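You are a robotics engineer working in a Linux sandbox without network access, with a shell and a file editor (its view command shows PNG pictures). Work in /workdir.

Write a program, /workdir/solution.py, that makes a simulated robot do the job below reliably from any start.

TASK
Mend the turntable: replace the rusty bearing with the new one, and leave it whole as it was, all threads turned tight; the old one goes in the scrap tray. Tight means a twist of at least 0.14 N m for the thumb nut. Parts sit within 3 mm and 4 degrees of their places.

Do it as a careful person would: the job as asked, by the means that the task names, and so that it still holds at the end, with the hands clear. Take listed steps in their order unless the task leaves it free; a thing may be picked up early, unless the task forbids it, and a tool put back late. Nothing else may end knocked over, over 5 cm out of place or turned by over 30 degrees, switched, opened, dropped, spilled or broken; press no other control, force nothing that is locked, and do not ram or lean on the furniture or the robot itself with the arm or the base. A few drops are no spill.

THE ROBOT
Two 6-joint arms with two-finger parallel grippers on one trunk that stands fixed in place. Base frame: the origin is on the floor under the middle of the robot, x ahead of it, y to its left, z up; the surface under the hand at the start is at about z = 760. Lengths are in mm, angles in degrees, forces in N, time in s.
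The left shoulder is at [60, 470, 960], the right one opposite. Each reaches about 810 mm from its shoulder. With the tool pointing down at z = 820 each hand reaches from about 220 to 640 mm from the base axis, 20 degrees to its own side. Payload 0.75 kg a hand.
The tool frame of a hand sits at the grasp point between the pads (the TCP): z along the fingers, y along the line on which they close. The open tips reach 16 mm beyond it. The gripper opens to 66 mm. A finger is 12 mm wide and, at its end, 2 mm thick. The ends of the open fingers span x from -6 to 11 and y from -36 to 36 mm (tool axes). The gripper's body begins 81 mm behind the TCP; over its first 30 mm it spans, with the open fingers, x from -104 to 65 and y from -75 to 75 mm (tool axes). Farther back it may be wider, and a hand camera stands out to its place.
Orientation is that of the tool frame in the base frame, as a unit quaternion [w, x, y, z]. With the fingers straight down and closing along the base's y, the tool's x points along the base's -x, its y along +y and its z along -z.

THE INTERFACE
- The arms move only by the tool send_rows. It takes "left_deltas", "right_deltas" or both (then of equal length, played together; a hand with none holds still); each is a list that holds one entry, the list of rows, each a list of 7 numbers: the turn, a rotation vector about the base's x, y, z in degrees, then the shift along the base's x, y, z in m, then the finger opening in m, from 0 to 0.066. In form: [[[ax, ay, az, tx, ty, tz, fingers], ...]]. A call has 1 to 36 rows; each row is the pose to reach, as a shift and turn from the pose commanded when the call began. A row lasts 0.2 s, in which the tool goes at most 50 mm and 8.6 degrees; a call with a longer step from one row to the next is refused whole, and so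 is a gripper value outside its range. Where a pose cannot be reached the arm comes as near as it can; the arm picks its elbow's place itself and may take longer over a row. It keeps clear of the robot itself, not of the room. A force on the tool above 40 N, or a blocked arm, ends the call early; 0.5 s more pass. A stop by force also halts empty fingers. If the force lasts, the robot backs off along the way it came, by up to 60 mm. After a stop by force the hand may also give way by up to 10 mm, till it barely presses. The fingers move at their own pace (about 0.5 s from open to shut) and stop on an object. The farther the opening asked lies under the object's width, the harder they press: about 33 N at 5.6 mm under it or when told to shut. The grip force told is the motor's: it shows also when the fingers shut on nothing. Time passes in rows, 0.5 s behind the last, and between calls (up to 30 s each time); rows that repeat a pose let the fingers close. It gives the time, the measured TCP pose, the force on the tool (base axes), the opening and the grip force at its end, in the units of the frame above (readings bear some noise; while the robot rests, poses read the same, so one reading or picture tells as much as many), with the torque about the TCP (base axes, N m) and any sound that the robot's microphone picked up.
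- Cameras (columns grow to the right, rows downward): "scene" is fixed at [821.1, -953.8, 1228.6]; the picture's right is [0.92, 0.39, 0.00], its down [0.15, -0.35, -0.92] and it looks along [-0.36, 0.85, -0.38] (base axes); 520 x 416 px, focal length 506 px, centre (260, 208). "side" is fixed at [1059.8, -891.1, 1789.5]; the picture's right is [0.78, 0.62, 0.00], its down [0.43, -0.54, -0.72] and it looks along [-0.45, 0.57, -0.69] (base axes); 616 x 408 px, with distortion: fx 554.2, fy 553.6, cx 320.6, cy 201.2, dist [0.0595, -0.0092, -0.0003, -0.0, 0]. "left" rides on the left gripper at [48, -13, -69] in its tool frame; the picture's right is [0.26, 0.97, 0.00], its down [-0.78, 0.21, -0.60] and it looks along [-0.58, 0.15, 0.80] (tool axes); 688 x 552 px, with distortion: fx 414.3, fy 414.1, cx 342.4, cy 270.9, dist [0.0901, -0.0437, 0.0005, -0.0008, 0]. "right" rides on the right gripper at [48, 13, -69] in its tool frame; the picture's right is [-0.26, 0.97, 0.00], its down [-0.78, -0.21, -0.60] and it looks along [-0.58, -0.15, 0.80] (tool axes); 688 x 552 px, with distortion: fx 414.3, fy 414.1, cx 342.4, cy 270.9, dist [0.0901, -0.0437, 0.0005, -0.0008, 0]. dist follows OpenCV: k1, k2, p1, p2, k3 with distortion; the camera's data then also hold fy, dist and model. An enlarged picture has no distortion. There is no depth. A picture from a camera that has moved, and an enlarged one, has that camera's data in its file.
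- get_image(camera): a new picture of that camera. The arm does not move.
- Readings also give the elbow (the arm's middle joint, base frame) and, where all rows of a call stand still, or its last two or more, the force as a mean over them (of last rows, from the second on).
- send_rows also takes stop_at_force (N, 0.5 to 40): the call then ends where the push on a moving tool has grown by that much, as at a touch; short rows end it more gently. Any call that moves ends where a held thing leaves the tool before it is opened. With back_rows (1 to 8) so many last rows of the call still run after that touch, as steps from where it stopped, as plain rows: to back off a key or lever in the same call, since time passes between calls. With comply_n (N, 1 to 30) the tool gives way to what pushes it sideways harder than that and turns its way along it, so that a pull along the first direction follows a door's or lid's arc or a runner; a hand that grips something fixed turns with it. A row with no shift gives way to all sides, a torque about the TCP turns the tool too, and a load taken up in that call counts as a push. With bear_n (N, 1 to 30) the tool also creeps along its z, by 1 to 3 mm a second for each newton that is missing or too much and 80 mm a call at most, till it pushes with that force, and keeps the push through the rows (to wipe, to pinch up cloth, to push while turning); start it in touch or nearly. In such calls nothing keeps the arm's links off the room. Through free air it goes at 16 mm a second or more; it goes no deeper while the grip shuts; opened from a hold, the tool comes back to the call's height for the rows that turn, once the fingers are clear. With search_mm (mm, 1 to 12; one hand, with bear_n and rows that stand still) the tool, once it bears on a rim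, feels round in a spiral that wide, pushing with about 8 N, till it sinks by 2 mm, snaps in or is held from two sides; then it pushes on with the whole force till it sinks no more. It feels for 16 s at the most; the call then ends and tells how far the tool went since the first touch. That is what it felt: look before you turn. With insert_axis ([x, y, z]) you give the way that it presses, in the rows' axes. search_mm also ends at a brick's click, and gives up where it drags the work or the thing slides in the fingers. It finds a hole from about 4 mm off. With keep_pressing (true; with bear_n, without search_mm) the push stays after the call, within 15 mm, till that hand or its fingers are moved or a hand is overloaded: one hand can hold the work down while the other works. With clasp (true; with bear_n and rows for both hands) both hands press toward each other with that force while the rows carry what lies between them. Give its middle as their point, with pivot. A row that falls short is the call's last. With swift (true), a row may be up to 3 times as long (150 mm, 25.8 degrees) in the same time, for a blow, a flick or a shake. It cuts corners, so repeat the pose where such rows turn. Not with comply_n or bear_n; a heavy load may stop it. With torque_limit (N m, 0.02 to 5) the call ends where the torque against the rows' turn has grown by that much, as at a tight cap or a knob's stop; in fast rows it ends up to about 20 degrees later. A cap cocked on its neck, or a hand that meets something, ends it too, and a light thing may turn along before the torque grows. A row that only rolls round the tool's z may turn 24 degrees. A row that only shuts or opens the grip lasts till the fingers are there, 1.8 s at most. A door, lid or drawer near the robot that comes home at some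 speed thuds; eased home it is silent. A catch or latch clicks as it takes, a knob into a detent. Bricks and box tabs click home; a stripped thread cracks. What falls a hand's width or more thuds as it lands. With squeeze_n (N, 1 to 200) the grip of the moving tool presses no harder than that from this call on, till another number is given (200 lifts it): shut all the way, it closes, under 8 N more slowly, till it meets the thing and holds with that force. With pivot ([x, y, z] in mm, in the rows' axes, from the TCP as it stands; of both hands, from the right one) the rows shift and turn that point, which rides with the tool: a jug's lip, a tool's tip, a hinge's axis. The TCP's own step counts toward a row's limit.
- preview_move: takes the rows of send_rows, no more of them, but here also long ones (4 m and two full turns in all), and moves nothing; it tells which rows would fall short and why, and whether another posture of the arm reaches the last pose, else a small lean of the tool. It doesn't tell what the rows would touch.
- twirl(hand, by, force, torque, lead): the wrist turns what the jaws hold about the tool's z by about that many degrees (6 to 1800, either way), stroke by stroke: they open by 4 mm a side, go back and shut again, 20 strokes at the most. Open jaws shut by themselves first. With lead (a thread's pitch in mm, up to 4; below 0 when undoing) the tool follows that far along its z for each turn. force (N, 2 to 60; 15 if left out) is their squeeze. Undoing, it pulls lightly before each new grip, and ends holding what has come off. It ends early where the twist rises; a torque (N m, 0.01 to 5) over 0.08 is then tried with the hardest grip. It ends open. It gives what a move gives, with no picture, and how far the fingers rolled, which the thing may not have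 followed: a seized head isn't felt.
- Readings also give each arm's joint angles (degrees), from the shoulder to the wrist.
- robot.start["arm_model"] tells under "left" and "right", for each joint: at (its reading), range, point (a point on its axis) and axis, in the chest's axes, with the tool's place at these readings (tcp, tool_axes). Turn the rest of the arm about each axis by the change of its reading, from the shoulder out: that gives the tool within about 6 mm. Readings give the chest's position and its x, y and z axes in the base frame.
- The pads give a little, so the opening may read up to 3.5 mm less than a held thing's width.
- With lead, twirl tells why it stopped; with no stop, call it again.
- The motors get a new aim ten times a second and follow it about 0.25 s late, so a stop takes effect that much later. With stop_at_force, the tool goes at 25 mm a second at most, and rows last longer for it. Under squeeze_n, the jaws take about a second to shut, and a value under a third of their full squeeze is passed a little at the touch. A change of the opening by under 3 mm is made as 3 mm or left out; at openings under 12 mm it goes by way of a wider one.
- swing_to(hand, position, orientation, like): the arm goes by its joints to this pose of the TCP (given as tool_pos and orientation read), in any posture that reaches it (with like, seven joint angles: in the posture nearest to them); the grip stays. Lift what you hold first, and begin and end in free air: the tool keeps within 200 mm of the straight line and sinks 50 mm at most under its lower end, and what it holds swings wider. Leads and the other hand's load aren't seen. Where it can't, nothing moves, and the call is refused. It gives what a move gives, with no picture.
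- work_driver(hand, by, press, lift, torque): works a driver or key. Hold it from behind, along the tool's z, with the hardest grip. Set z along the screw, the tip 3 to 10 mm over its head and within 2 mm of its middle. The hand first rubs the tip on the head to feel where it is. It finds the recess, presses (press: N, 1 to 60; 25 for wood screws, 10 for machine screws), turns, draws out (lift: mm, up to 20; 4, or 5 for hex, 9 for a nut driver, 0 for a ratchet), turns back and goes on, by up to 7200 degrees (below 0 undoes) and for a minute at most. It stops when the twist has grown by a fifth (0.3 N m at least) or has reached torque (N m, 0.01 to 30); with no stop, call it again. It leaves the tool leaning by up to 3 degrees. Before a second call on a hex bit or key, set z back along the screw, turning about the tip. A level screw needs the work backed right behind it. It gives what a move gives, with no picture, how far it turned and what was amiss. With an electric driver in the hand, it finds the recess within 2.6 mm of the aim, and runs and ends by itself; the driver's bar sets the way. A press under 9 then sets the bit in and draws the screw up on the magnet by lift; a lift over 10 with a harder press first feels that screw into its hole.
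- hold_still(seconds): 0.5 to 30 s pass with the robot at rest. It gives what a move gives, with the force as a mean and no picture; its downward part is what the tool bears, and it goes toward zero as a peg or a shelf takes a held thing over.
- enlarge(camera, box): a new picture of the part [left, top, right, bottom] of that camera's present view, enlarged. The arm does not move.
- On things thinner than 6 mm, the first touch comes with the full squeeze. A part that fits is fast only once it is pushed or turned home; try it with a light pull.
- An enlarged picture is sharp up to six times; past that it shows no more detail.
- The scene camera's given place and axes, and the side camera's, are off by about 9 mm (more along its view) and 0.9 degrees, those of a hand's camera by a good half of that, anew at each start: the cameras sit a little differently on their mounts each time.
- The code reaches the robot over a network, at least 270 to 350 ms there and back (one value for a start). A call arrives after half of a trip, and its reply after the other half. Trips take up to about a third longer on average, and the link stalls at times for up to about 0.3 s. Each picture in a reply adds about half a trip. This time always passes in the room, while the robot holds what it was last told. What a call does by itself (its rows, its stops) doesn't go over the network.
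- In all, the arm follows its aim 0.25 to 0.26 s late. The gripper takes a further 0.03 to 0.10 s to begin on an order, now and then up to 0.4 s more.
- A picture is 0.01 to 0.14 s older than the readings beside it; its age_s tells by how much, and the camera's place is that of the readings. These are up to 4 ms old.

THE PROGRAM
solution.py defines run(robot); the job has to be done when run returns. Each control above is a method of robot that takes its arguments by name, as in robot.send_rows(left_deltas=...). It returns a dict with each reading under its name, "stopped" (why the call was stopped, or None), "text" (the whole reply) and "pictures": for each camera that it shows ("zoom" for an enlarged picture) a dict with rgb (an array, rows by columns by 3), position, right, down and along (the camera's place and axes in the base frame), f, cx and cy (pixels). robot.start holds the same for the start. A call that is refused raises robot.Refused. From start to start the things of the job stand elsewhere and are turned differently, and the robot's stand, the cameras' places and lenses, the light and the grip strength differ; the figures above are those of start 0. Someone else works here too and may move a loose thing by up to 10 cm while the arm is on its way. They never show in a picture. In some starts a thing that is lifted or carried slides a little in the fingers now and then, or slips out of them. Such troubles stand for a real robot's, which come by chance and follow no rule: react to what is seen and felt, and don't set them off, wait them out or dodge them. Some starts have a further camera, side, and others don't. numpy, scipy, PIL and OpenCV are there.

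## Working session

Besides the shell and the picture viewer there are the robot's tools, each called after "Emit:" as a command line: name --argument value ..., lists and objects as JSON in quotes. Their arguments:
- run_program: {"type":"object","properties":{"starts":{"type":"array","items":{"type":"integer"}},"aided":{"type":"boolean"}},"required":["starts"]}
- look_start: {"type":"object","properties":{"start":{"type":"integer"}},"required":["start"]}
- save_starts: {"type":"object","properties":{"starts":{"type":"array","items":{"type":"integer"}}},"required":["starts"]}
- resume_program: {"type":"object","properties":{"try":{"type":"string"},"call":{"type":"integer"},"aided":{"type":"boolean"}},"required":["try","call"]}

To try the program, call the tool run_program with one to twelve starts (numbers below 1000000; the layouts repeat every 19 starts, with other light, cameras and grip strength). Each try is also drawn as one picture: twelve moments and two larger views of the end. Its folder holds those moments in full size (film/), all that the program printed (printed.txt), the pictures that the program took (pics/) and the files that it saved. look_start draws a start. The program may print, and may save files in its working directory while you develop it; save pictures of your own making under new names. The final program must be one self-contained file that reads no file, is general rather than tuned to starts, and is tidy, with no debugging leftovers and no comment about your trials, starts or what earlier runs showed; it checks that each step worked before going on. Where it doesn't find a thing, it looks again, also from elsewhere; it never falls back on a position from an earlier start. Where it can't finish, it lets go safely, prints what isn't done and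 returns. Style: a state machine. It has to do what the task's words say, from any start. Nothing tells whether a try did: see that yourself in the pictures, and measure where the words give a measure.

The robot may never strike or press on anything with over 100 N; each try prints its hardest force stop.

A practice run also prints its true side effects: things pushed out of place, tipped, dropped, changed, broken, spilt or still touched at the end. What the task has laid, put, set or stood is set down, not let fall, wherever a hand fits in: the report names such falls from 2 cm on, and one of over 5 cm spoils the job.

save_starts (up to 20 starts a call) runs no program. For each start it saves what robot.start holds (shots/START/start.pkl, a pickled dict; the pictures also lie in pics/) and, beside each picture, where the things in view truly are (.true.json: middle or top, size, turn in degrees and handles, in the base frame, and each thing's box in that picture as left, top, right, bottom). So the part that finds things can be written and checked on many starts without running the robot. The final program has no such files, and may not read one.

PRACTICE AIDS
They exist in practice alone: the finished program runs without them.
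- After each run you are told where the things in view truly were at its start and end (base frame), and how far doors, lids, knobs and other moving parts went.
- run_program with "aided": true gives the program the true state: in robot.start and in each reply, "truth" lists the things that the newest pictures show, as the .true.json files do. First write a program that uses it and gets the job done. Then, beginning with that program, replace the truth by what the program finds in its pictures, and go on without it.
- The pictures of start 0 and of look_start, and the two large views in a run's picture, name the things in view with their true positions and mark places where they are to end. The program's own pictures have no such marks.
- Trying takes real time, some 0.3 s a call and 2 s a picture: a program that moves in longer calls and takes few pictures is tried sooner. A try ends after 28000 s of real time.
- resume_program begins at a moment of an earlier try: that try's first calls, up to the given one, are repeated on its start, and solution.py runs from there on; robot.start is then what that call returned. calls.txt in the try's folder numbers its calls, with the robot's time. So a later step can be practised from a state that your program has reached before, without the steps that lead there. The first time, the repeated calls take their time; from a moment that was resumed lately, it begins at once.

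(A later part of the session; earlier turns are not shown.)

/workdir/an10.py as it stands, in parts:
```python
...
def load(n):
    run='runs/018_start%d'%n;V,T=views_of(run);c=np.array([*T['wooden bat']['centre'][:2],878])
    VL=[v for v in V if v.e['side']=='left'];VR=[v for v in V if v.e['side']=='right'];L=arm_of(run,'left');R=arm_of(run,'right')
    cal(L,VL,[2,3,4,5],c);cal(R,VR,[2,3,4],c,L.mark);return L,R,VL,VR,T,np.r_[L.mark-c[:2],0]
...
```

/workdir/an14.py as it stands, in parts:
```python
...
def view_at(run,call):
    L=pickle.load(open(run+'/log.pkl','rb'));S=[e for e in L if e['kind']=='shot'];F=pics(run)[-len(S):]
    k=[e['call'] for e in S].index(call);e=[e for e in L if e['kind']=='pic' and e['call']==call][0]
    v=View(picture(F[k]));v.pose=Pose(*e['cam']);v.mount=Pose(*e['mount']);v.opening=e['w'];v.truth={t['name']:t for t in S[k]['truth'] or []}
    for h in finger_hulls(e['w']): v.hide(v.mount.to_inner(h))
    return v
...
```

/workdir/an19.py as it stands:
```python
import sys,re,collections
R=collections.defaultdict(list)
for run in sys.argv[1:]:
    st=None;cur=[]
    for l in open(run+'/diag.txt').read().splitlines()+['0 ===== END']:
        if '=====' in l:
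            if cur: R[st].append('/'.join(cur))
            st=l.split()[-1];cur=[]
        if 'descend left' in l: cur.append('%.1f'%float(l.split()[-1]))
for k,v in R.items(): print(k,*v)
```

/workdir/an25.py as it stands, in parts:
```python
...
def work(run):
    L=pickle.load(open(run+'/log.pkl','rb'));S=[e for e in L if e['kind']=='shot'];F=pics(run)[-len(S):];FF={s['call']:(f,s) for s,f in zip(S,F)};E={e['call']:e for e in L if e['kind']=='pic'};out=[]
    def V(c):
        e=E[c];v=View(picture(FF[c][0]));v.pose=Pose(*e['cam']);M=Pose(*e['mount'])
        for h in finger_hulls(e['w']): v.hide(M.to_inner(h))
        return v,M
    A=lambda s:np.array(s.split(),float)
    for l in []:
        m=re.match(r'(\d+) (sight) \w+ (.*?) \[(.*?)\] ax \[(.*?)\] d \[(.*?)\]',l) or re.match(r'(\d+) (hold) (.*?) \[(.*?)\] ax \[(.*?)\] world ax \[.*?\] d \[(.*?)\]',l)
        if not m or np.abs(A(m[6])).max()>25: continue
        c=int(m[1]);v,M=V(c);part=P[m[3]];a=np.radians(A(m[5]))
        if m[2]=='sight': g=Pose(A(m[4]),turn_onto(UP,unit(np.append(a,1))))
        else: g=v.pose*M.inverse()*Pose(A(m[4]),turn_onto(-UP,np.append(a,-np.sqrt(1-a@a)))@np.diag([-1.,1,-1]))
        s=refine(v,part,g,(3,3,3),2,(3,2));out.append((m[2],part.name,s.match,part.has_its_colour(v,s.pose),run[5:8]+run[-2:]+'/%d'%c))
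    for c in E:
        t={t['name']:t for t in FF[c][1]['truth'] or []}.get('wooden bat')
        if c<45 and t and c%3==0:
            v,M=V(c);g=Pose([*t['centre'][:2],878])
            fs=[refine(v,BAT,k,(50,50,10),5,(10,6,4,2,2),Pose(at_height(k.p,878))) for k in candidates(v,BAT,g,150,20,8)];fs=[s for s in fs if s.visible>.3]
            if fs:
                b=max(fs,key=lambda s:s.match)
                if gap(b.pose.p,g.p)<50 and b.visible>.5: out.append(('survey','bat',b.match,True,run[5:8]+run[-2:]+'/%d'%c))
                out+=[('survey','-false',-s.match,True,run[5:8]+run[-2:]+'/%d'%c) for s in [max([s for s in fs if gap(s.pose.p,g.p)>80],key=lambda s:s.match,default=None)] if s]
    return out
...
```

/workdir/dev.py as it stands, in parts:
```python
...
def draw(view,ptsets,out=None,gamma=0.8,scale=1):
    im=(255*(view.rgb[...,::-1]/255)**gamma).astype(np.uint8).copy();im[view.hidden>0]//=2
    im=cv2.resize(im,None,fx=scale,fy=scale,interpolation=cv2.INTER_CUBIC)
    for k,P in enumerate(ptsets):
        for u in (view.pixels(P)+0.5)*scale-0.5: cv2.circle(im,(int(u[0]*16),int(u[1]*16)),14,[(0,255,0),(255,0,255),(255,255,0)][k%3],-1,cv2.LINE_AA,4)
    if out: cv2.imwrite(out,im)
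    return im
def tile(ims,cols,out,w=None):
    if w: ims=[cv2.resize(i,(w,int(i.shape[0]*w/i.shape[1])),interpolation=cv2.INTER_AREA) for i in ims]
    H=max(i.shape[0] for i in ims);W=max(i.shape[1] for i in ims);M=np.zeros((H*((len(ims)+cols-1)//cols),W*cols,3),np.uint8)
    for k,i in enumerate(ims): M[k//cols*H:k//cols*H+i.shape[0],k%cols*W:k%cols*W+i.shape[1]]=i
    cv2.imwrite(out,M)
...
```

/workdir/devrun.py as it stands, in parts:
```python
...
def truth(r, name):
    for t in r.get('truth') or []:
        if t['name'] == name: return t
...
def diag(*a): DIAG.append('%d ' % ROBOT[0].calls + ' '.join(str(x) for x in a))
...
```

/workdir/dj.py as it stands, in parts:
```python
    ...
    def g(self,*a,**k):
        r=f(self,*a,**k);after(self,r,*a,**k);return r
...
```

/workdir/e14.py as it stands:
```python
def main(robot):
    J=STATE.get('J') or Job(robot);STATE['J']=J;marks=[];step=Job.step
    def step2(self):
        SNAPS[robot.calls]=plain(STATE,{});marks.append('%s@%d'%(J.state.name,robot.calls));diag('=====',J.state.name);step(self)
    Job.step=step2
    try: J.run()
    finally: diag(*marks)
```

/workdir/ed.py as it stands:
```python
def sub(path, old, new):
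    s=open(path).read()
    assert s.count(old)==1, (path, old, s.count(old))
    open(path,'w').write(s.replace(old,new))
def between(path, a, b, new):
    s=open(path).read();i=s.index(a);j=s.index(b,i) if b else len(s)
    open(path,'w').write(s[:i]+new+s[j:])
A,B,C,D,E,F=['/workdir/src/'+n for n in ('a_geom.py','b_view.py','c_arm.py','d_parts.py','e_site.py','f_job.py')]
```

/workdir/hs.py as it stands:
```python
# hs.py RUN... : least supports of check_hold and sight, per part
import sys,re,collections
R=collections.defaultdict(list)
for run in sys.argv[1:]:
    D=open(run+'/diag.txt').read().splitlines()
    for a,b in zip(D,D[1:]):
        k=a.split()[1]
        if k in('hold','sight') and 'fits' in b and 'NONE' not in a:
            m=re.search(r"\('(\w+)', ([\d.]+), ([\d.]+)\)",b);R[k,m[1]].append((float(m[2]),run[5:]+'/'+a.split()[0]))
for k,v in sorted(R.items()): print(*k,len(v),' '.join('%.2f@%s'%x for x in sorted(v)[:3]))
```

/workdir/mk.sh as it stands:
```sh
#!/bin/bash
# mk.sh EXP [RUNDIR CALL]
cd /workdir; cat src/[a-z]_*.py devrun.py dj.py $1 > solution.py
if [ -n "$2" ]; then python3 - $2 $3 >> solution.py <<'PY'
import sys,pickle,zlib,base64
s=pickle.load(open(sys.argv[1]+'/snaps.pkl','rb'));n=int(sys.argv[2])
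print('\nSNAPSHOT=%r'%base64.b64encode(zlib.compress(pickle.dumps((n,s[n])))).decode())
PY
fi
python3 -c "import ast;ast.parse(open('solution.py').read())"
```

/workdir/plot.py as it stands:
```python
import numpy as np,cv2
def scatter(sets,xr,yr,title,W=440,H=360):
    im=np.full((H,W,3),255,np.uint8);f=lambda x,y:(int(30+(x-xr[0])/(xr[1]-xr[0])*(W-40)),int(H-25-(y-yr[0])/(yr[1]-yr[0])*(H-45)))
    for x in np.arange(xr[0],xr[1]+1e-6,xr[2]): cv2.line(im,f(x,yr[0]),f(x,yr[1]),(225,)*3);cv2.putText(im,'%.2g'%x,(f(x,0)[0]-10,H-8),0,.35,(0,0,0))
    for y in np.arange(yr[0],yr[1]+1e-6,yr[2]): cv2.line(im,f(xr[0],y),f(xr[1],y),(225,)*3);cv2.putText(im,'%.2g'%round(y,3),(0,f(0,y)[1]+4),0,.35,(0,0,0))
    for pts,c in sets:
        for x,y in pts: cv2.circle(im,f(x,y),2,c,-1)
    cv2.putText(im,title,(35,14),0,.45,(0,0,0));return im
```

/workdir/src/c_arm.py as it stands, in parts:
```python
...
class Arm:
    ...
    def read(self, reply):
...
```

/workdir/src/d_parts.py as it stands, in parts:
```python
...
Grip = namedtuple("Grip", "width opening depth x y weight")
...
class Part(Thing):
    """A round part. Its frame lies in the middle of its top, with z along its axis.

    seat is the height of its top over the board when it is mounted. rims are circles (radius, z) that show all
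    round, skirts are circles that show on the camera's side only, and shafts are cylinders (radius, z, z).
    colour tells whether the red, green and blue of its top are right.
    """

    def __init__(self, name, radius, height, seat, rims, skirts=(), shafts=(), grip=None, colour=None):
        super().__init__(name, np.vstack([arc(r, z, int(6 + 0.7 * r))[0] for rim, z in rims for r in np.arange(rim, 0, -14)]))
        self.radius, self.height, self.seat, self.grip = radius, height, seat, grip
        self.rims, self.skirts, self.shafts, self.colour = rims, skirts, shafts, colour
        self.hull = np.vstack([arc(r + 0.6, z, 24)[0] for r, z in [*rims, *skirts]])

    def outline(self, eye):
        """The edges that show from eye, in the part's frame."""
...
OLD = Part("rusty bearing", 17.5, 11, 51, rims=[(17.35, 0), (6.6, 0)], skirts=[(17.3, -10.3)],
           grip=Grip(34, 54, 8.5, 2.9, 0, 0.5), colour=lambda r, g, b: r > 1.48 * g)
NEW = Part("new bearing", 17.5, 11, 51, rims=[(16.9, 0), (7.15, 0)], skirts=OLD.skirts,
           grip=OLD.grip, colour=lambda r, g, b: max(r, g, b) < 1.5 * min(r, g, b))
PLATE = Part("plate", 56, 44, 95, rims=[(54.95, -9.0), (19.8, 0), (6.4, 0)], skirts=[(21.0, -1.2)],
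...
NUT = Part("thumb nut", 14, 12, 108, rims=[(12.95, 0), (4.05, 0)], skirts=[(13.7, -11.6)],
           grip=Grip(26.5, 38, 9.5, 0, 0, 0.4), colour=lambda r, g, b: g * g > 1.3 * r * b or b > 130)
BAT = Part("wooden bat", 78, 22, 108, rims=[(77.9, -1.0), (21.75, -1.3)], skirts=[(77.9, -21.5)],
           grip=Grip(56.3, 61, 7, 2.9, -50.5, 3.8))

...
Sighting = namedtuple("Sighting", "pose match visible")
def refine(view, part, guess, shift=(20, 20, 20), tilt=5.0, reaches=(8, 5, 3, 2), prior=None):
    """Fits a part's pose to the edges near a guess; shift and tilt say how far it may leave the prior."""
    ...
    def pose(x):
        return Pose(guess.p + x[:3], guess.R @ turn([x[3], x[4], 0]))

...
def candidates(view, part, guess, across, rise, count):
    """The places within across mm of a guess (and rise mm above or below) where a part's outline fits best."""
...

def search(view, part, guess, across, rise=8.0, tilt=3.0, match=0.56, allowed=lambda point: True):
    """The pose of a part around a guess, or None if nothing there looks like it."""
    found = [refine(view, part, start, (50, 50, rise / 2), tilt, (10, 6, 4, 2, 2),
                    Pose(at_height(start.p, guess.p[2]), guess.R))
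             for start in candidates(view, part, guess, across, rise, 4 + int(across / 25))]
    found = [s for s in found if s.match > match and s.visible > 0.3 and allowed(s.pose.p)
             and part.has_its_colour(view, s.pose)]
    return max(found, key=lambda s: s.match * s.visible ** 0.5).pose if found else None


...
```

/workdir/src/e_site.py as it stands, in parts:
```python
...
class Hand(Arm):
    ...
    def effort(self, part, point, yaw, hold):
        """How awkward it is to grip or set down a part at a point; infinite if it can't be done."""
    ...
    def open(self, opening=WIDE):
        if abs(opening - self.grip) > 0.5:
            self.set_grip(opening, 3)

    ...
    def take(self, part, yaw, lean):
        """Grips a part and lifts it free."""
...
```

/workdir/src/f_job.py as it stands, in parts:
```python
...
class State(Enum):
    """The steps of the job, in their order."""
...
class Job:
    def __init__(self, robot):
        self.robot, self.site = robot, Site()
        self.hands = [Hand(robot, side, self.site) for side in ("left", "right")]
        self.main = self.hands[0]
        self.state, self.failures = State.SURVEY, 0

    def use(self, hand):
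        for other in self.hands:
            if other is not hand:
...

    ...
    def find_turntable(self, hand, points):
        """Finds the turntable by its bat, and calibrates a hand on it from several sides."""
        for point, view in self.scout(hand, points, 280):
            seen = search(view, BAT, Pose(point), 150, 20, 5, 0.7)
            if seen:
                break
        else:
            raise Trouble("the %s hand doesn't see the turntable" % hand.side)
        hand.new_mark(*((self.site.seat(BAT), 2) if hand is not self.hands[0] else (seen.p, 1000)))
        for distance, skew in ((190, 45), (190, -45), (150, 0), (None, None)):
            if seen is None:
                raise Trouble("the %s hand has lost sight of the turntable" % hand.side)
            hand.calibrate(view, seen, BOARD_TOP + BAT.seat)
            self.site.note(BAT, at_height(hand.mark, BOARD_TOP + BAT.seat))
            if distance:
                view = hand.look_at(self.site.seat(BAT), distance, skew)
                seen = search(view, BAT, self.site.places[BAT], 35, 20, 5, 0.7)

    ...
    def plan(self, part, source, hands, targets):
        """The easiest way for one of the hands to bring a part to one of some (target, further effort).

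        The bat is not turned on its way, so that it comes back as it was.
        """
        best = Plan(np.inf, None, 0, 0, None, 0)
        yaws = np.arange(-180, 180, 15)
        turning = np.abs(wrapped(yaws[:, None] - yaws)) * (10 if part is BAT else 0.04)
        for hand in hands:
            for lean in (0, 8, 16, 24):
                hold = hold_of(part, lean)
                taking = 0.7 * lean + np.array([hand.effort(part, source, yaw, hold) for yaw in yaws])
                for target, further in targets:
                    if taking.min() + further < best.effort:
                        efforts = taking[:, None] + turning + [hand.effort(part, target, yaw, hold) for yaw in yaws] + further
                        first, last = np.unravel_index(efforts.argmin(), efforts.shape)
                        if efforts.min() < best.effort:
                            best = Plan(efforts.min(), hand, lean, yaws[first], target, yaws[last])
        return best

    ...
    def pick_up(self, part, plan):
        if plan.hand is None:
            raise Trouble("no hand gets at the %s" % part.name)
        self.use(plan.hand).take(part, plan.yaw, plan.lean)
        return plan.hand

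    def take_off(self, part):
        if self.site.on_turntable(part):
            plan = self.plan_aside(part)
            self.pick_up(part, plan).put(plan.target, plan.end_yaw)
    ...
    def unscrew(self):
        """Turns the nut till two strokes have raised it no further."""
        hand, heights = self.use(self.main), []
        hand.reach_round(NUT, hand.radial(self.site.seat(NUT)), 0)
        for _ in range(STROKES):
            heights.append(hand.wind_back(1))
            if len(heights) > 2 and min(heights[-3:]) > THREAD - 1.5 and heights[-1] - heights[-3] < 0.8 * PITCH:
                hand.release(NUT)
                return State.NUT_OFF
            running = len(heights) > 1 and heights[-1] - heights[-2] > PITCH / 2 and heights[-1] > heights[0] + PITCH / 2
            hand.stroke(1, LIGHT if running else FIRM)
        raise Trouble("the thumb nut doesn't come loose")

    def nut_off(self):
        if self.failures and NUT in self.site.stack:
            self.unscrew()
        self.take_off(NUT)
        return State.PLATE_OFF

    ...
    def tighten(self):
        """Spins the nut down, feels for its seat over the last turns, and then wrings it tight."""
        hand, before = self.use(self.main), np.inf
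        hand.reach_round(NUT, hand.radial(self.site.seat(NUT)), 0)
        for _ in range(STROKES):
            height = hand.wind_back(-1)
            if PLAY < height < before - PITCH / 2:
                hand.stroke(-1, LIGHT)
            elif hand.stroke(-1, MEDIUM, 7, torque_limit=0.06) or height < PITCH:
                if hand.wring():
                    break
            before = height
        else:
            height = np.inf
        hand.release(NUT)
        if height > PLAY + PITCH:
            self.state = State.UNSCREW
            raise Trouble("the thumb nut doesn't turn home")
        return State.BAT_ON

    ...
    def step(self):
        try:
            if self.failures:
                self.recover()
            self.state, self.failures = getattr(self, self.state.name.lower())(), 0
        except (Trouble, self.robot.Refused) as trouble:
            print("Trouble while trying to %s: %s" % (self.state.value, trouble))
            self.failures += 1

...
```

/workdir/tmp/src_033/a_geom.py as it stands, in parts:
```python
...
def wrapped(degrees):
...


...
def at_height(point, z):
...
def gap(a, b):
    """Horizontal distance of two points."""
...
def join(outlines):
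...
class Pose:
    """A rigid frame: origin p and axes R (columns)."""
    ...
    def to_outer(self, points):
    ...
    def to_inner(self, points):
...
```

```bash
cd /workdir && cat > an26.py <<'E'
exec(open('an14.py').read().split("if __name__")[0])
ims=[]
for run,c in (('034_start40',24),('031_start31',24),('031_start32',30)):
    v=view_at('runs/'+run,c);g=Pose([*v.truth['wooden bat']['centre'][:2],878])
    fs=[refine(v,BAT,k,(50,50,10),5,(10,6,4,2,2),Pose(at_height(k.p,878))) for k in candidates(v,BAT,g,150,20,8)];fs=sorted([s for s in fs if s.visible>.3],key=lambda s:-s.match)
    print([(s.pose.p.round(),round(s.match,2),round(s.visible,2)) for s in fs[:3]],g.p)
    b=[s for s in fs if gap(s.pose.p,g.p)>80][0].pose
    ims.append(draw(v,[v.pose.to_inner(b.to_outer(BAT.outline(b.to_inner(v.pose.p))[0]))]))
tile(ims,3,'tmp/m.png',460)
E
python3 an26.py
```

```text
[(array([562.,  78., 874.]), np.float64(0.69), np.float64(0.58)), (array([562.,  78., 874.]), np.float64(0.69), np.float64(0.57)), (array([562.,  78., 874.]), np.float64(0.69), np.float64(0.57))] [398. 103. 878.]
[(array([396., 125., 877.]), np.float64(0.9), np.float64(0.3)), (array([525., 100., 870.]), np.float64(0.64), np.float64(0.5)), (array([524., 100., 871.]), np.float64(0.64), np.float64(0.49))] [395. 131. 878.]
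[(array([366.,  57., 878.]), np.float64(0.75), np.float64(0.71)), (array([532., -11., 869.]), np.float64(0.59), np.float64(0.64)), (array([532., -11., 869.]), np.float64(0.59), np.float64(0.64))] [394.  60. 878.]
```

View /workdir/tmp/m.png

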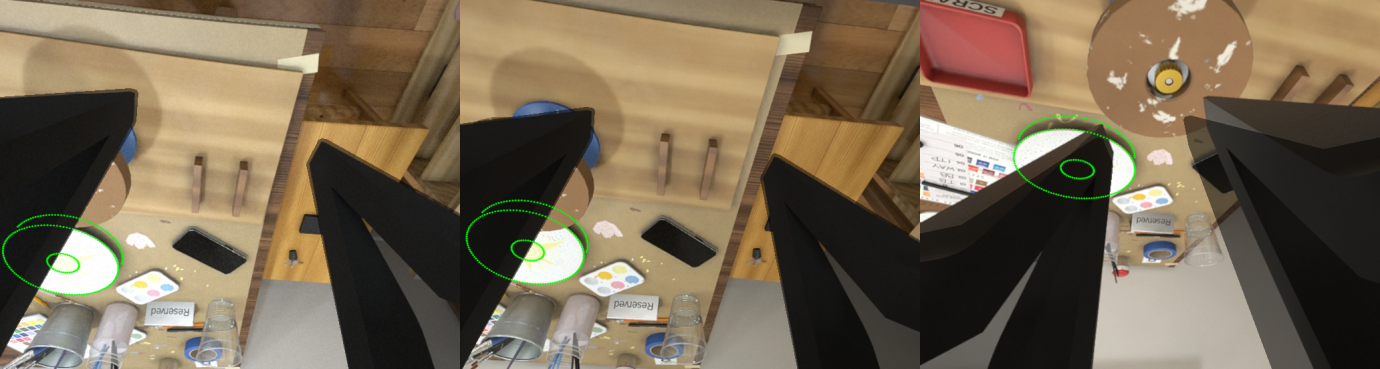

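```bash
cd /workdir && python3 - <<'E'
import pickle,numpy as np
np.set_printoptions(precision=2,suppress=True)
R=pickle.load(open('tmp/feat.pkl','rb'))
for n in ['plate','wooden bat','foot']:
    c=np.array([np.median(r['col'],0) for r in R if r['part']==n and len(r['col'])>0 and r['vis']>.3 and r['sup']+r['ag']>1.25])
    print(n,len(c),'r/g',np.percentile(c[:,0]/c[:,1],[0,3,50,97,100]),'g/b',np.percentile(c[:,1]/c[:,2],[0,3,50,97,100]),'g',np.percentile(c[:,1],[0,50,100]))
E
```

```text
plate 136 r/g [0.93 0.94 0.99 1.07 1.09] g/b [0.92 0.94 1.01 1.08 1.12] g [112.64 189.41 252.79]
wooden bat 24 r/g [1.22 1.28 1.38 1.46 1.5 ] g/b [1.38 1.39 1.54 1.59 1.61] g [ 84.75 104.47 144.42]
foot 54 r/g [0.88 1.03 1.23 1.47 1.87] g/b [0.78 0.93 1.37 1.61 1.61] g [ 77.83 138.77 190.62]
```

```bash
cd /workdir && python3 - <<'E'
from ed import *
sub(D,'''    colour tells whether the red, green and blue of its top are right.
''','''    colour tells whether the red, green and blue of its top are right, and match is the least that a sighting needs.
''')
sub(D,"grip=None, colour=None):","grip=None, colour=None, match=0.6):")
sub(D,"self.rims, self.skirts, self.shafts, self.colour = rims, skirts, shafts, colour","self.rims, self.skirts, self.shafts, self.colour, self.match = rims, skirts, shafts, colour, match")
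sub(D,"r > 1.48 * g)","r > 1.48 * g, match=0.52)")
sub(D,"1.5 * min(r, g, b))","1.5 * min(r, g, b), match=0.57)")
sub(D,"grip=Grip(56.3, 61, 7, 2.9, -50.5, 3.8))","grip=Grip(56.3, 61, 7, 2.9, -50.5, 3.8), colour=lambda r, g, b: r > 1.35 * b)")
sub(D,"tilt=3.0, match=0.56, allowed","tilt=3.0, allowed")
sub(D,"if s.match > match and","if s.match > part.match and")
sub(F,"150, 20, 5, 0.7)","150, 20, 5)")
sub(F,"35, 20, 5, 0.7)","35, 20, 5)")
sub(F,"        self.state, self.failures = State.SURVEY, 0\n","        self.state, self.failures, self.failed_grips = State.SURVEY, 0, []\n")
sub(F,'''                taking = 0.7 * lean + np.array([hand.effort(part, source, yaw, hold) for yaw in yaws])
''','''                taking = 0.7 * lean + np.array([hand.effort(part, source, yaw, hold) for yaw in yaws])
                taking += 8 * sum(np.abs(wrapped(yaws - grip.yaw)) < 25 for grip in self.failed_grips if grip.hand is hand)
''')
sub(F,'''        self.use(plan.hand).take(part, plan.yaw, plan.lean)
''','''        try:
            self.use(plan.hand).take(part, plan.yaw, plan.lean)
        except Trouble:
            self.failed_grips.append(plan)
            raise
''')
sub(F,"            self.state, self.failures = getattr(self, self.state.name.lower())(), 0\n","            self.state = getattr(self, self.state.name.lower())()\n            self.failures, self.failed_grips = 0, []\n")
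sub(F,'''        hand, heights = self.use(self.main), []
''','''        if NUT not in self.site.stack:
            return State.NUT_OFF
        hand, heights = self.use(self.main), []
''')
sub(F,'''        if self.failures and NUT in self.site.stack:
            self.unscrew()''','''        if self.failures:
            self.unscrew()''')
sub(F,'''        hand, before = self.use(self.main), np.inf
''','''        if NUT not in self.site.stack:
            return State.NUT_ON
        hand, before = self.use(self.main), np.inf
''')
E
./mk.sh e14.py
```

```text
(no output)
```

Emit:
run_program --starts '[42]' --aided true

```text
start 42: the program ran to its end; ended at 736 s after 513 calls; force stops 0; side effects: none; picture: runs/035_start42/film.png
truly, at the start (base frame, mm): turntable foot middle [310.0, 62.0, 824.0], turned -96.0 degrees; new bearing middle [445.0, 38.0, 776.0], turned -150.0 degrees; turntable plate middle [310.0, 62.0, 843.0], turned -96.0 degrees; wooden bat middle [310.0, 62.0, 867.0], turned -96.0 degrees; thumb nut middle [310.0, 62.0, 872.0], turned -96.0 degrees; rusty bearing middle [310.0, 62.0, 816.0], turned -96.0 degrees; whirler scrap top [330.0, -117.0, 774.0], turned 1.0 degrees; scrap tray middle [330.0, -117.0, 783.0], turned 1.0 degrees; repair board middle [364.0, 123.0, 778.0], turned -92.0 degrees; phone middle [609.0, 333.0, 765.0], turned -126.0 degrees; turntable leaflet middle [317.0, -464.0, 893.0], turned -90.0 degrees
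truly, at the end (base frame, mm): turntable foot middle [309.0, 62.0, 824.0], turned -96.0 degrees; new bearing middle [310.0, 61.0, 816.0], turned -156.0 degrees; turntable plate middle [309.0, 62.0, 843.0], turned -105.0 degrees; wooden bat middle [309.0, 61.0, 867.0], turned -95.0 degrees; thumb nut middle [309.0, 62.0, 872.0], turned -83.0 degrees; rusty bearing middle [327.0, -121.0, 780.0], turned -97.0 degrees; whirler scrap top [329.0, -118.0, 774.0], turned 1.0 degrees; turntable leaflet middle [317.0, -464.0, 893.0], turned -90.0 degrees; scrap tray middle [329.0, -118.0, 783.0], turned 1.0 degrees; repair board middle [363.0, 123.0, 778.0], turned -92.0 degrees
The turntable is mended, and the rusty bearing is in the scrap tray.
```

Emit:
run_program --starts '[43,48,53,60,61,62,63,64,66,67,68,69]' --aided true

```text
start 43: the program ran to its end; ended at 820 s after 546 calls; force stops 0; side effects: none; picture: runs/036_start43/film.png
truly, at the start (base frame, mm): turntable foot middle [336.0, 39.0, 824.0], turned -147.0 degrees; new bearing middle [330.0, -101.0, 776.0], turned 15.0 degrees; turntable plate middle [336.0, 39.0, 843.0], turned -147.0 degrees; wooden bat middle [336.0, 39.0, 867.0], turned -147.0 degrees; thumb nut middle [336.0, 39.0, 872.0], turned -147.0 degrees; rusty bearing middle [336.0, 39.0, 816.0], turned -147.0 degrees; whirler scrap top [414.0, -170.0, 774.0], turned -91.0 degrees; repair board middle [360.0, 57.0, 778.0], turned -91.0 degrees; scrap tray middle [414.0, -170.0, 783.0], turned -91.0 degrees
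truly, at the end (base frame, mm): turntable foot middle [336.0, 39.0, 824.0], turned -147.0 degrees; new bearing middle [336.0, 39.0, 816.0], turned 12.0 degrees; turntable plate middle [336.0, 39.0, 843.0], turned -147.0 degrees; wooden bat middle [336.0, 38.0, 867.0], turned -148.0 degrees; thumb nut middle [336.0, 39.0, 872.0], turned -118.0 degrees; rusty bearing middle [413.0, -168.0, 780.0], turned -133.0 degrees; whirler scrap top [415.0, -169.0, 774.0], turned -92.0 degrees; scrap tray middle [415.0, -169.0, 783.0], turned -92.0 degrees; turntable leaflet middle [352.0, -547.0, 893.0], turned -88.0 degrees; repair board middle [360.0, 57.0, 778.0], turned -91.0 degrees
Trouble while trying to fit the new bearing: the new bearing is not where it was
The turntable is mended, and the rusty bearing is in the scrap tray.

start 48: the program ran to its end; ended at 828 s after 547 calls; force stops 0; side effects: none; picture: runs/036_start48/film.png
truly, at the start (base frame, mm): turntable foot middle [374.0, 111.0, 824.0], turned -118.0 degrees; new bearing middle [341.0, -71.0, 776.0], turned 42.0 degrees; turntable plate middle [374.0, 111.0, 843.0], turned -118.0 degrees; wooden bat middle [374.0, 111.0, 867.0], turned -118.0 degrees; thumb nut middle [374.0, 111.0, 872.0], turned -118.0 degrees; rusty bearing middle [374.0, 111.0, 816.0], turned -118.0 degrees; whirler scrap top [473.0, -86.0, 774.0], turned -89.0 degrees; repair board middle [409.0, 138.0, 778.0], turned -89.0 degrees; scrap tray middle [473.0, -86.0, 783.0], turned -89.0 degrees; turntable leaflet middle [394.0, -446.0, 893.0], turned -89.0 degrees; painted plate middle [699.0, 83.0, 771.0], turned -90.0 degrees; phone middle [659.0, 383.0, 765.0], turned -126.0 degrees
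truly, at the end (base frame, mm): turntable foot middle [374.0, 110.0, 824.0], turned -118.0 degrees; new bearing middle [374.0, 110.0, 816.0], turned 43.0 degrees; turntable plate middle [373.0, 110.0, 843.0], turned -118.0 degrees; wooden bat middle [374.0, 111.0, 867.0], turned -117.0 degrees; thumb nut middle [374.0, 110.0, 872.0], turned -150.0 degrees; rusty bearing middle [467.0, -83.0, 780.0], turned -150.0 degrees; whirler scrap top [474.0, -85.0, 774.0], turned -89.0 degrees; turntable leaflet middle [394.0, -446.0, 893.0], turned -89.0 degrees; repair board middle [409.0, 138.0, 778.0], turned -89.0 degrees
Trouble while trying to put the rusty bearing in the scrap tray: the rusty bearing is not where it was
The turntable is mended, and the rusty bearing is in the scrap tray.

start 53: the program ran to its end; ended at 820 s after 555 calls; force stops 0; side effects: none; picture: runs/036_start53/film.png
truly, at the start (base frame, mm): turntable foot middle [322.0, 88.0, 824.0], turned -129.0 degrees; new bearing middle [277.0, -77.0, 776.0], turned -90.0 degrees; turntable plate middle [322.0, 88.0, 843.0], turned -129.0 degrees; wooden bat middle [322.0, 88.0, 867.0], turned -129.0 degrees; thumb nut middle [322.0, 88.0, 872.0], turned -129.0 degrees; rusty bearing middle [322.0, 88.0, 816.0], turned -129.0 degrees; whirler scrap top [375.0, -103.0, 774.0], turned 171.0 degrees; scrap tray middle [375.0, -103.0, 783.0], turned 171.0 degrees; repair board middle [353.0, 92.0, 778.0], turned -90.0 degrees; painted plate middle [649.0, 33.0, 771.0], turned -90.0 degrees; turntable leaflet middle [353.0, -454.0, 893.0], turned -91.0 degrees; braided cord middle [633.0, -310.0, 766.0]
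truly, at the end (base frame, mm): turntable foot middle [322.0, 88.0, 824.0], turned -130.0 degrees; new bearing middle [322.0, 88.0, 816.0], turned -91.0 degrees; turntable plate middle [322.0, 88.0, 843.0], turned -122.0 degrees; wooden bat middle [322.0, 88.0, 867.0], turned -129.0 degrees; thumb nut middle [322.0, 88.0, 872.0], turned -129.0 degrees; rusty bearing middle [376.0, -103.0, 780.0], turned -176.0 degrees; whirler scrap top [375.0, -102.0, 774.0], turned 171.0 degrees; turntable leaflet middle [353.0, -454.0, 893.0], turned -91.0 degrees; repair board middle [353.0, 92.0, 778.0], turned -90.0 degrees; scrap tray middle [375.0, -102.0, 783.0], turned 171.0 degrees
Trouble while trying to put the plate back: the plate is not where it was
The turntable is mended, and the rusty bearing is in the scrap tray.

start 60: the program ran to its end; ended at 827 s after 568 calls; force stops 0; side effects: none; picture: runs/036_start60/film.png
truly, at the start (base frame, mm): turntable foot middle [356.0, 59.0, 824.0], turned -69.0 degrees; new bearing middle [314.0, -217.0, 776.0], turned -10.0 degrees; turntable plate middle [356.0, 59.0, 843.0], turned -69.0 degrees; wooden bat middle [356.0, 59.0, 867.0], turned -69.0 degrees; thumb nut middle [356.0, 59.0, 872.0], turned -69.0 degrees; rusty bearing middle [356.0, 59.0, 816.0], turned -69.0 degrees; whirler scrap top [412.0, -198.0, 774.0], turned -91.0 degrees; repair board middle [354.0, 28.0, 778.0], turned -91.0 degrees; scrap tray middle [412.0, -198.0, 783.0], turned -91.0 degrees; phone middle [609.0, 233.0, 765.0], turned -126.0 degrees
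truly, at the end (base frame, mm): turntable foot middle [355.0, 60.0, 824.0], turned -69.0 degrees; new bearing middle [356.0, 59.0, 816.0], turned -15.0 degrees; turntable plate middle [356.0, 59.0, 843.0], turned -75.0 degrees; wooden bat middle [356.0, 59.0, 867.0], turned -69.0 degrees; thumb nut middle [355.0, 60.0, 872.0], turned -96.0 degrees; rusty bearing middle [412.0, -197.0, 780.0], turned -70.0 degrees; whirler scrap top [412.0, -198.0, 774.0], turned -91.0 degrees; scrap tray middle [412.0, -198.0, 783.0], turned -91.0 degrees; turntable leaflet middle [351.0, -530.0, 893.0], turned -93.0 degrees; repair board middle [354.0, 28.0, 778.0], turned -91.0 degrees
Trouble while trying to fit the new bearing: the new bearing is not where it was
The turntable is mended, and the rusty bearing is in the scrap tray.

start 61: the program ran to its end; ended at 782 s after 525 calls; force stops 0; side effects: none; picture: runs/036_start61/film.png
truly, at the start (base frame, mm): turntable foot middle [310.0, 62.0, 824.0], turned -96.0 degrees; new bearing middle [445.0, 38.0, 776.0], turned -150.0 degrees; turntable plate middle [310.0, 62.0, 843.0], turned -96.0 degrees; wooden bat middle [310.0, 62.0, 867.0], turned -96.0 degrees; thumb nut middle [310.0, 62.0, 872.0], turned -96.0 degrees; rusty bearing middle [310.0, 62.0, 816.0], turned -96.0 degrees; whirler scrap top [330.0, -117.0, 774.0], turned 1.0 degrees; scrap tray middle [330.0, -117.0, 783.0], turned 1.0 degrees; repair board middle [364.0, 123.0, 778.0], turned -92.0 degrees; turntable leaflet middle [317.0, -464.0, 893.0], turned -90.0 degrees
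truly, at the end (base frame, mm): turntable foot middle [310.0, 62.0, 824.0], turned -96.0 degrees; new bearing middle [310.0, 62.0, 816.0], turned -149.0 degrees; turntable plate middle [310.0, 62.0, 843.0], turned -98.0 degrees; wooden bat middle [310.0, 62.0, 867.0], turned -96.0 degrees; thumb nut middle [310.0, 62.0, 872.0], turned -115.0 degrees; rusty bearing middle [327.0, -119.0, 780.0], turned -97.0 degrees; whirler scrap top [330.0, -118.0, 774.0], turned 1.0 degrees; turntable leaflet middle [317.0, -464.0, 893.0], turned -90.0 degrees; scrap tray middle [330.0, -118.0, 783.0], turned 1.0 degrees; repair board middle [363.0, 123.0, 778.0], turned -92.0 degrees
Trouble while trying to fit the new bearing: the new bearing is not where it was
The turntable is mended, and the rusty bearing is in the scrap tray.

start 62: the program ran to its end; ended at 803 s after 552 calls; force stops 0; side effects: none; picture: runs/036_start62/film.png
truly, at the start (base frame, mm): turntable foot middle [336.0, 39.0, 824.0], turned -147.0 degrees; new bearing middle [330.0, -101.0, 776.0], turned 15.0 degrees; turntable plate middle [336.0, 39.0, 843.0], turned -147.0 degrees; wooden bat middle [336.0, 39.0, 867.0], turned -147.0 degrees; thumb nut middle [336.0, 39.0, 872.0], turned -147.0 degrees; rusty bearing middle [336.0, 39.0, 816.0], turned -147.0 degrees; whirler scrap top [414.0, -170.0, 774.0], turned -92.0 degrees; repair board middle [360.0, 57.0, 778.0], turned -92.0 degrees; scrap tray middle [414.0, -170.0, 783.0], turned -92.0 degrees; phone middle [609.0, 283.0, 765.0], turned -126.0 degrees; painted plate middle [649.0, -18.0, 771.0], turned -90.0 degrees
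truly, at the end (base frame, mm): turntable foot middle [336.0, 39.0, 824.0], turned -147.0 degrees; new bearing middle [336.0, 39.0, 816.0], turned 14.0 degrees; turntable plate middle [336.0, 39.0, 843.0], turned -144.0 degrees; wooden bat middle [335.0, 39.0, 867.0], turned -147.0 degrees; thumb nut middle [336.0, 39.0, 872.0], turned -89.0 degrees; rusty bearing middle [414.0, -168.0, 780.0], turned -143.0 degrees; whirler scrap top [415.0, -170.0, 774.0], turned -91.0 degrees; scrap tray middle [415.0, -170.0, 783.0], turned -91.0 degrees; turntable leaflet middle [352.0, -547.0, 893.0], turned -88.0 degrees; repair board middle [360.0, 57.0, 778.0], turned -92.0 degrees
The turntable is mended, and the rusty bearing is in the scrap tray.

start 63: the program ran to its end; ended at 786 s after 543 calls; force stops 0; side effects: none; picture: runs/036_start63/film.png
truly, at the start (base frame, mm): turntable foot middle [434.0, 106.0, 824.0], turned -99.0 degrees; new bearing middle [339.0, -79.0, 776.0], turned 154.0 degrees; turntable plate middle [434.0, 106.0, 843.0], turned -99.0 degrees; wooden bat middle [434.0, 106.0, 867.0], turned -99.0 degrees; thumb nut middle [434.0, 106.0, 872.0], turned -99.0 degrees; rusty bearing middle [434.0, 106.0, 816.0], turned -99.0 degrees; whirler scrap top [478.0, -68.0, 774.0], turned 94.0 degrees; scrap tray middle [478.0, -68.0, 783.0], turned 94.0 degrees; repair board middle [410.0, 36.0, 778.0], turned -93.0 degrees
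truly, at the end (base frame, mm): turntable foot middle [434.0, 106.0, 824.0], turned -100.0 degrees; new bearing middle [435.0, 106.0, 816.0], turned 168.0 degrees; turntable plate middle [435.0, 107.0, 843.0], turned -103.0 degrees; wooden bat middle [435.0, 107.0, 867.0], turned -97.0 degrees; thumb nut middle [434.0, 106.0, 872.0], turned -79.0 degrees; rusty bearing middle [478.0, -68.0, 780.0], turned -104.0 degrees; whirler scrap top [478.0, -68.0, 774.0], turned 94.0 degrees; turntable leaflet middle [375.0, -510.0, 893.0], turned -92.0 degrees
The turntable is mended, and the rusty bearing is in the scrap tray.

start 64: the program ran to its end; ended at 867 s after 577 calls; force stops 0; side effects: none; picture: runs/036_start64/film.png
truly, at the start (base frame, mm): turntable foot middle [372.0, 39.0, 824.0], turned -84.0 degrees; new bearing middle [494.0, -50.0, 776.0], turned -99.0 degrees; turntable plate middle [372.0, 39.0, 843.0], turned -84.0 degrees; wooden bat middle [372.0, 39.0, 867.0], turned -84.0 degrees; thumb nut middle [372.0, 39.0, 872.0], turned -84.0 degrees; rusty bearing middle [372.0, 39.0, 816.0], turned -84.0 degrees; whirler scrap top [476.0, -158.0, 774.0], turned -90.0 degrees; scrap tray middle [476.0, -158.0, 783.0], turned -90.0 degrees; repair board middle [418.0, 68.0, 778.0], turned -90.0 degrees; turntable leaflet middle [385.0, -535.0, 893.0], turned -87.0 degrees
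truly, at the end (base frame, mm): turntable foot middle [372.0, 39.0, 824.0], turned -84.0 degrees; new bearing middle [372.0, 38.0, 816.0], turned -131.0 degrees; turntable plate middle [372.0, 38.0, 843.0], turned -90.0 degrees; wooden bat middle [373.0, 38.0, 867.0], turned -85.0 degrees; thumb nut middle [372.0, 39.0, 872.0], turned -62.0 degrees; rusty bearing middle [478.0, -157.0, 780.0], turned -60.0 degrees; whirler scrap top [477.0, -157.0, 774.0], turned -90.0 degrees; turntable leaflet middle [385.0, -535.0, 893.0], turned -87.0 degrees
Trouble while trying to put the rusty bearing in the scrap tray: the rusty bearing slipped out of the fingers
The turntable is mended, and the rusty bearing is in the scrap tray.

start 66: the program ran to its end; ended at 777 s after 534 calls; force stops 0; side effects: none; picture: runs/036_start66/film.png
truly, at the start (base frame, mm): turntable foot middle [367.0, 71.0, 824.0], turned -93.0 degrees; new bearing middle [352.0, -70.0, 776.0], turned -5.0 degrees; turntable plate middle [367.0, 71.0, 843.0], turned -93.0 degrees; wooden bat middle [367.0, 71.0, 867.0], turned -93.0 degrees; thumb nut middle [367.0, 71.0, 872.0], turned -93.0 degrees; rusty bearing middle [367.0, 71.0, 816.0], turned -93.0 degrees; whirler scrap top [465.0, -159.0, 774.0], turned -91.0 degrees; repair board middle [409.0, 67.0, 778.0], turned -91.0 degrees; scrap tray middle [465.0, -159.0, 783.0], turned -91.0 degrees; phone middle [659.0, 283.0, 765.0], turned -126.0 degrees
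truly, at the end (base frame, mm): turntable foot middle [367.0, 71.0, 824.0], turned -93.0 degrees; new bearing middle [367.0, 71.0, 816.0], turned -4.0 degrees; turntable plate middle [367.0, 70.0, 843.0], turned -92.0 degrees; wooden bat middle [367.0, 70.0, 867.0], turned -93.0 degrees; thumb nut middle [367.0, 71.0, 872.0], turned -55.0 degrees; rusty bearing middle [464.0, -160.0, 780.0], turned -63.0 degrees; whirler scrap top [465.0, -159.0, 774.0], turned -91.0 degrees; turntable leaflet middle [386.0, -528.0, 893.0], turned -95.0 degrees; scrap tray middle [465.0, -159.0, 783.0], turned -91.0 degrees; repair board middle [409.0, 67.0, 778.0], turned -91.0 degrees
The turntable is mended, and the rusty bearing is in the scrap tray.

start 67: the program ran to its end; ended at 805 s after 578 calls; force stops 0; side effects: none; picture: runs/036_start67/film.png
truly, at the start (base frame, mm): turntable foot middle [374.0, 111.0, 824.0], turned -118.0 degrees; new bearing middle [341.0, -71.0, 776.0], turned 42.0 degrees; turntable plate middle [374.0, 111.0, 843.0], turned -118.0 degrees; wooden bat middle [374.0, 111.0, 867.0], turned -118.0 degrees; thumb nut middle [374.0, 111.0, 872.0], turned -118.0 degrees; rusty bearing middle [374.0, 111.0, 816.0], turned -118.0 degrees; whirler scrap top [473.0, -86.0, 774.0], turned -89.0 degrees; repair board middle [409.0, 138.0, 778.0], turned -89.0 degrees; scrap tray middle [473.0, -86.0, 783.0], turned -89.0 degrees
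truly, at the end (base frame, mm): turntable foot middle [374.0, 110.0, 824.0], turned -118.0 degrees; new bearing middle [374.0, 110.0, 816.0], turned 42.0 degrees; turntable plate middle [374.0, 110.0, 843.0], turned -120.0 degrees; wooden bat middle [374.0, 109.0, 867.0], turned -117.0 degrees; thumb nut middle [374.0, 110.0, 872.0], turned -153.0 degrees; rusty bearing middle [470.0, -87.0, 780.0], turned -115.0 degrees; whirler scrap top [473.0, -85.0, 774.0], turned -89.0 degrees; turntable leaflet middle [394.0, -446.0, 893.0], turned -89.0 degrees; repair board middle [409.0, 138.0, 778.0], turned -89.0 degrees
Trouble while trying to put the rusty bearing in the scrap tray: the rusty bearing is not where it was
The turntable is mended, and the rusty bearing is in the scrap tray.

start 68: the program ran to its end; ended at 780 s after 524 calls; force stops 0; side effects: none; picture: runs/036_start68/film.png
truly, at the start (base frame, mm): turntable foot middle [321.0, 14.0, 824.0], turned -53.0 degrees; new bearing middle [449.0, -39.0, 776.0], turned 47.0 degrees; turntable plate middle [321.0, 14.0, 843.0], turned -53.0 degrees; wooden bat middle [321.0, 14.0, 867.0], turned -53.0 degrees; thumb nut middle [321.0, 14.0, 872.0], turned -53.0 degrees; rusty bearing middle [321.0, 14.0, 816.0], turned -53.0 degrees; whirler scrap top [339.0, -159.0, 774.0], turned -21.0 degrees; scrap tray middle [339.0, -159.0, 783.0], turned -21.0 degrees; repair board middle [360.0, 27.0, 778.0], turned -91.0 degrees
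truly, at the end (base frame, mm): turntable foot middle [321.0, 14.0, 824.0], turned -53.0 degrees; new bearing middle [321.0, 13.0, 816.0], turned 61.0 degrees; turntable plate middle [321.0, 13.0, 843.0], turned -48.0 degrees; wooden bat middle [321.0, 12.0, 867.0], turned -57.0 degrees; thumb nut middle [321.0, 14.0, 872.0], turned -24.0 degrees; rusty bearing middle [339.0, -159.0, 780.0], turned -83.0 degrees; whirler scrap top [340.0, -159.0, 774.0], turned -21.0 degrees; scrap tray middle [340.0, -159.0, 783.0], turned -21.0 degrees; turntable leaflet middle [332.0, -560.0, 893.0], turned -90.0 degrees; repair board middle [360.0, 27.0, 778.0], turned -91.0 degrees
The turntable is mended, and the rusty bearing is in the scrap tray.

start 69: the program ran to its end; ended at 854 s after 575 calls; force stops 0; side effects: none; picture: runs/036_start69/film.png
truly, at the start (base frame, mm): turntable foot middle [395.0, 131.0, 824.0], turned -109.0 degrees; new bearing middle [260.0, -119.0, 776.0], turned 35.0 degrees; turntable plate middle [395.0, 131.0, 843.0], turned -109.0 degrees; wooden bat middle [395.0, 131.0, 867.0], turned -109.0 degrees; thumb nut middle [395.0, 131.0, 872.0], turned -109.0 degrees; rusty bearing middle [395.0, 131.0, 816.0], turned -109.0 degrees; whirler scrap top [417.0, -120.0, 774.0], turned -90.0 degrees; scrap tray middle [417.0, -120.0, 783.0], turned -90.0 degrees; repair board middle [359.0, 105.0, 778.0], turned -90.0 degrees; painted plate middle [649.0, 33.0, 771.0], turned -90.0 degrees; turntable leaflet middle [345.0, -497.0, 893.0], turned -93.0 degrees; braided cord middle [633.0, -310.0, 766.0]; phone middle [609.0, 333.0, 765.0], turned -126.0 degrees
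truly, at the end (base frame, mm): turntable foot middle [395.0, 131.0, 824.0], turned -109.0 degrees; new bearing middle [395.0, 131.0, 816.0], turned 34.0 degrees; turntable plate middle [395.0, 132.0, 843.0], turned -103.0 degrees; wooden bat middle [396.0, 133.0, 867.0], turned -110.0 degrees; thumb nut middle [395.0, 131.0, 872.0], turned -120.0 degrees; rusty bearing middle [417.0, -120.0, 780.0], turned -121.0 degrees; whirler scrap top [419.0, -119.0, 774.0], turned -90.0 degrees; turntable leaflet middle [345.0, -497.0, 893.0], turned -93.0 degrees; repair board middle [359.0, 105.0, 778.0], turned -90.0 degrees; scrap tray middle [419.0, -119.0, 783.0], turned -90.0 degrees
The turntable is mended, and the rusty bearing is in the scrap tray.
```

```bash
cd /workdir && cp -r src tmp/src_036
cat > sm.py <<'E'
import sys,re,subprocess,pickle,numpy as np
W=[]
for run in sys.argv[1:]:
    D=open(run+'/diag.txt').read().replace('array','').splitlines();L=pickle.load(open(run+'/log.pkl','rb'));S=[e for e in L if e['kind']=='shot']
    for i,l in enumerate(D):
        if 'NONE' in l:
            c=int(l.split()[0]);n=re.search(r'sight \w+ (.*) NONE',l)[1];n={'foot':'turntable foot','plate':'turntable plate'}.get(n,n)
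            T=[(e['call'],t['centre']) for e in S for t in e['truth'] or [] if t['name']==n]
            a=[t for k,t in T if k<c][-1:];b=[t for k,t in T if k>=c][:1];g=[x for x in D[:i] if 'travel' in x or 'HOP' in x][-1]
            print(run[5:],c,n,a,b,D[i+1].split('fits')[-1][:22],'hand',re.search(r'\[.*?\]',g)[0])
        if 'STOP' in l and 'torque' not in l: print(run[5:],l[:90])
    w=[e for e in L if e['kind']=='swing' and e['call']<=max([int(l.split()[0]) for l in D if 'wring' in l],default=0)][-8:]
    W.append('%.2f'%max([e['r'][e['side']+'_moment'][2] for e in w],default=0))
print('wring',*W)
subprocess.run(['python3','an19.py']+sys.argv[1:]);subprocess.run('python3 hs.py %s | cut -c1-60'%' '.join(sys.argv[1:]),shell=True)
E
python3 sm.py runs/036*
```

```text
BAT_OFF 0.9 0.5 -2.1 0.3 -0.4 1.1 -0.3 1.3 -0.8 0.3 2.0 0.5
NUT_OFF -0.8 -1.3 -0.1 -1.1 -0.1 -0.6 -0.4 0.9 -0.4 -0.2 -0.3 -0.3
PLATE_OFF 0.6 0.1 0.0 0.5 -0.1 0.3 0.0 0.6 -0.5 0.2 1.1 0.3
OLD_OFF -0.8/-1.1 -0.6 0.8 1.2/-1.0 -0.4/-0.4 -0.4 -1.7/-1.2 -0.6/-2.0 -0.6 -1.4 -0.3/-0.9 -0.8 2.0 -2.0/-0.2 -0.9/-0.2
NEW_ON 0.6 0.6 1.2 0.6 -1.4 0.4 -0.1 0.8/0.4 0.5 0.4 0.5 1.5/0.8
PLATE_ON -0.3 -0.1 0.8 -0.4 -0.0 0.1 -0.6 -0.4 0.1 -0.1 -0.0 -0.0
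NUT_ON 0.0 -0.3 0.4 0.1 -0.4 -0.6 -0.9 -0.3 -0.8 -0.7 0.3 -0.8
BAT_ON -0.8 -1.2 -0.3 -0.9 -1.1 26.8/29.2/-2.4 6.3/7.7/-0.7 21.0/-0.5 -1.6 -1.2 -0.8 -1.0
hold new 28 0.71@036_start61/290 0.71@036_start69/329 0.76@0
hold pla 48 0.78@036_start62/347 0.79@036_start48/208 0.79@0
hold rus 47 0.70@036_start53/267 0.73@036_start61/250 0.77@0
hold thu 48 0.75@036_start68/170 0.76@036_start62/175 0.76@0
hold woo 48 0.80@036_start48/519 0.81@036_start53/525 0.82@0
sight foo 23 0.79@036_start62/279 0.80@036_start68/273 0.82@
sight new 71 0.64@036_start48/344 0.64@036_start67/346 0.66@
sight pla 98 0.76@036_start53/391 0.79@036_start62/190 0.79@
sight rus 73 0.60@036_start53/227 0.62@036_start48/224 0.62@
sight thu 366 0.70@036_start48/431 0.71@036_start48/78 0.73@
sight woo 73 0.65@036_start63/531 0.83@036_start68/488 0.84@
036_start43 279 new bearing [[330.0, -102.0, 776.0]] [[304.0, -52.0, 776.0]]  [('new', 0.13, 1.0),  hand [330.86 -94.15 813.13]
036_start48 264 rusty bearing [[311.0, 7.0, 776.0]] [[368.0, -11.0, 776.0]]  [('rus', 0.14, 1.0),  hand [308.52  -1.26 811.96]
036_start53 342 turntable plate [[255.0, 230.0, 792.0]] [[285.0, 175.0, 792.0]]  [('pla', 0.1, 0.75),  hand [255.94 240.64 843.31]
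036_start60 291 new bearing [[314.0, -217.0, 776.0]] [[308.0, -146.0, 776.0]]  [('new', 0.1, 1.0), ( hand [ 319.21 -218.34  813.17]
036_start61 269 new bearing [[445.0, 38.0, 776.0]] [[416.0, 105.0, 776.0]]  [('new', 0.06, 1.0),  hand [447.23  44.37 812.38]
036_start64 262 STOP stopped in row 1 (right hand): the held thing left the tool; the commanded pose i
036_start67 262 rusty bearing [[308.0, 5.0, 776.0]] [[374.0, -40.0, 776.0]]  [('rus', 0.1, 1.0), ( hand [305.31  -2.93 812.84]
wring 0.29 0.34 0.30 0.29 0.30 0.30 0.28 0.28 0.31 0.37 0.31 0.28
```

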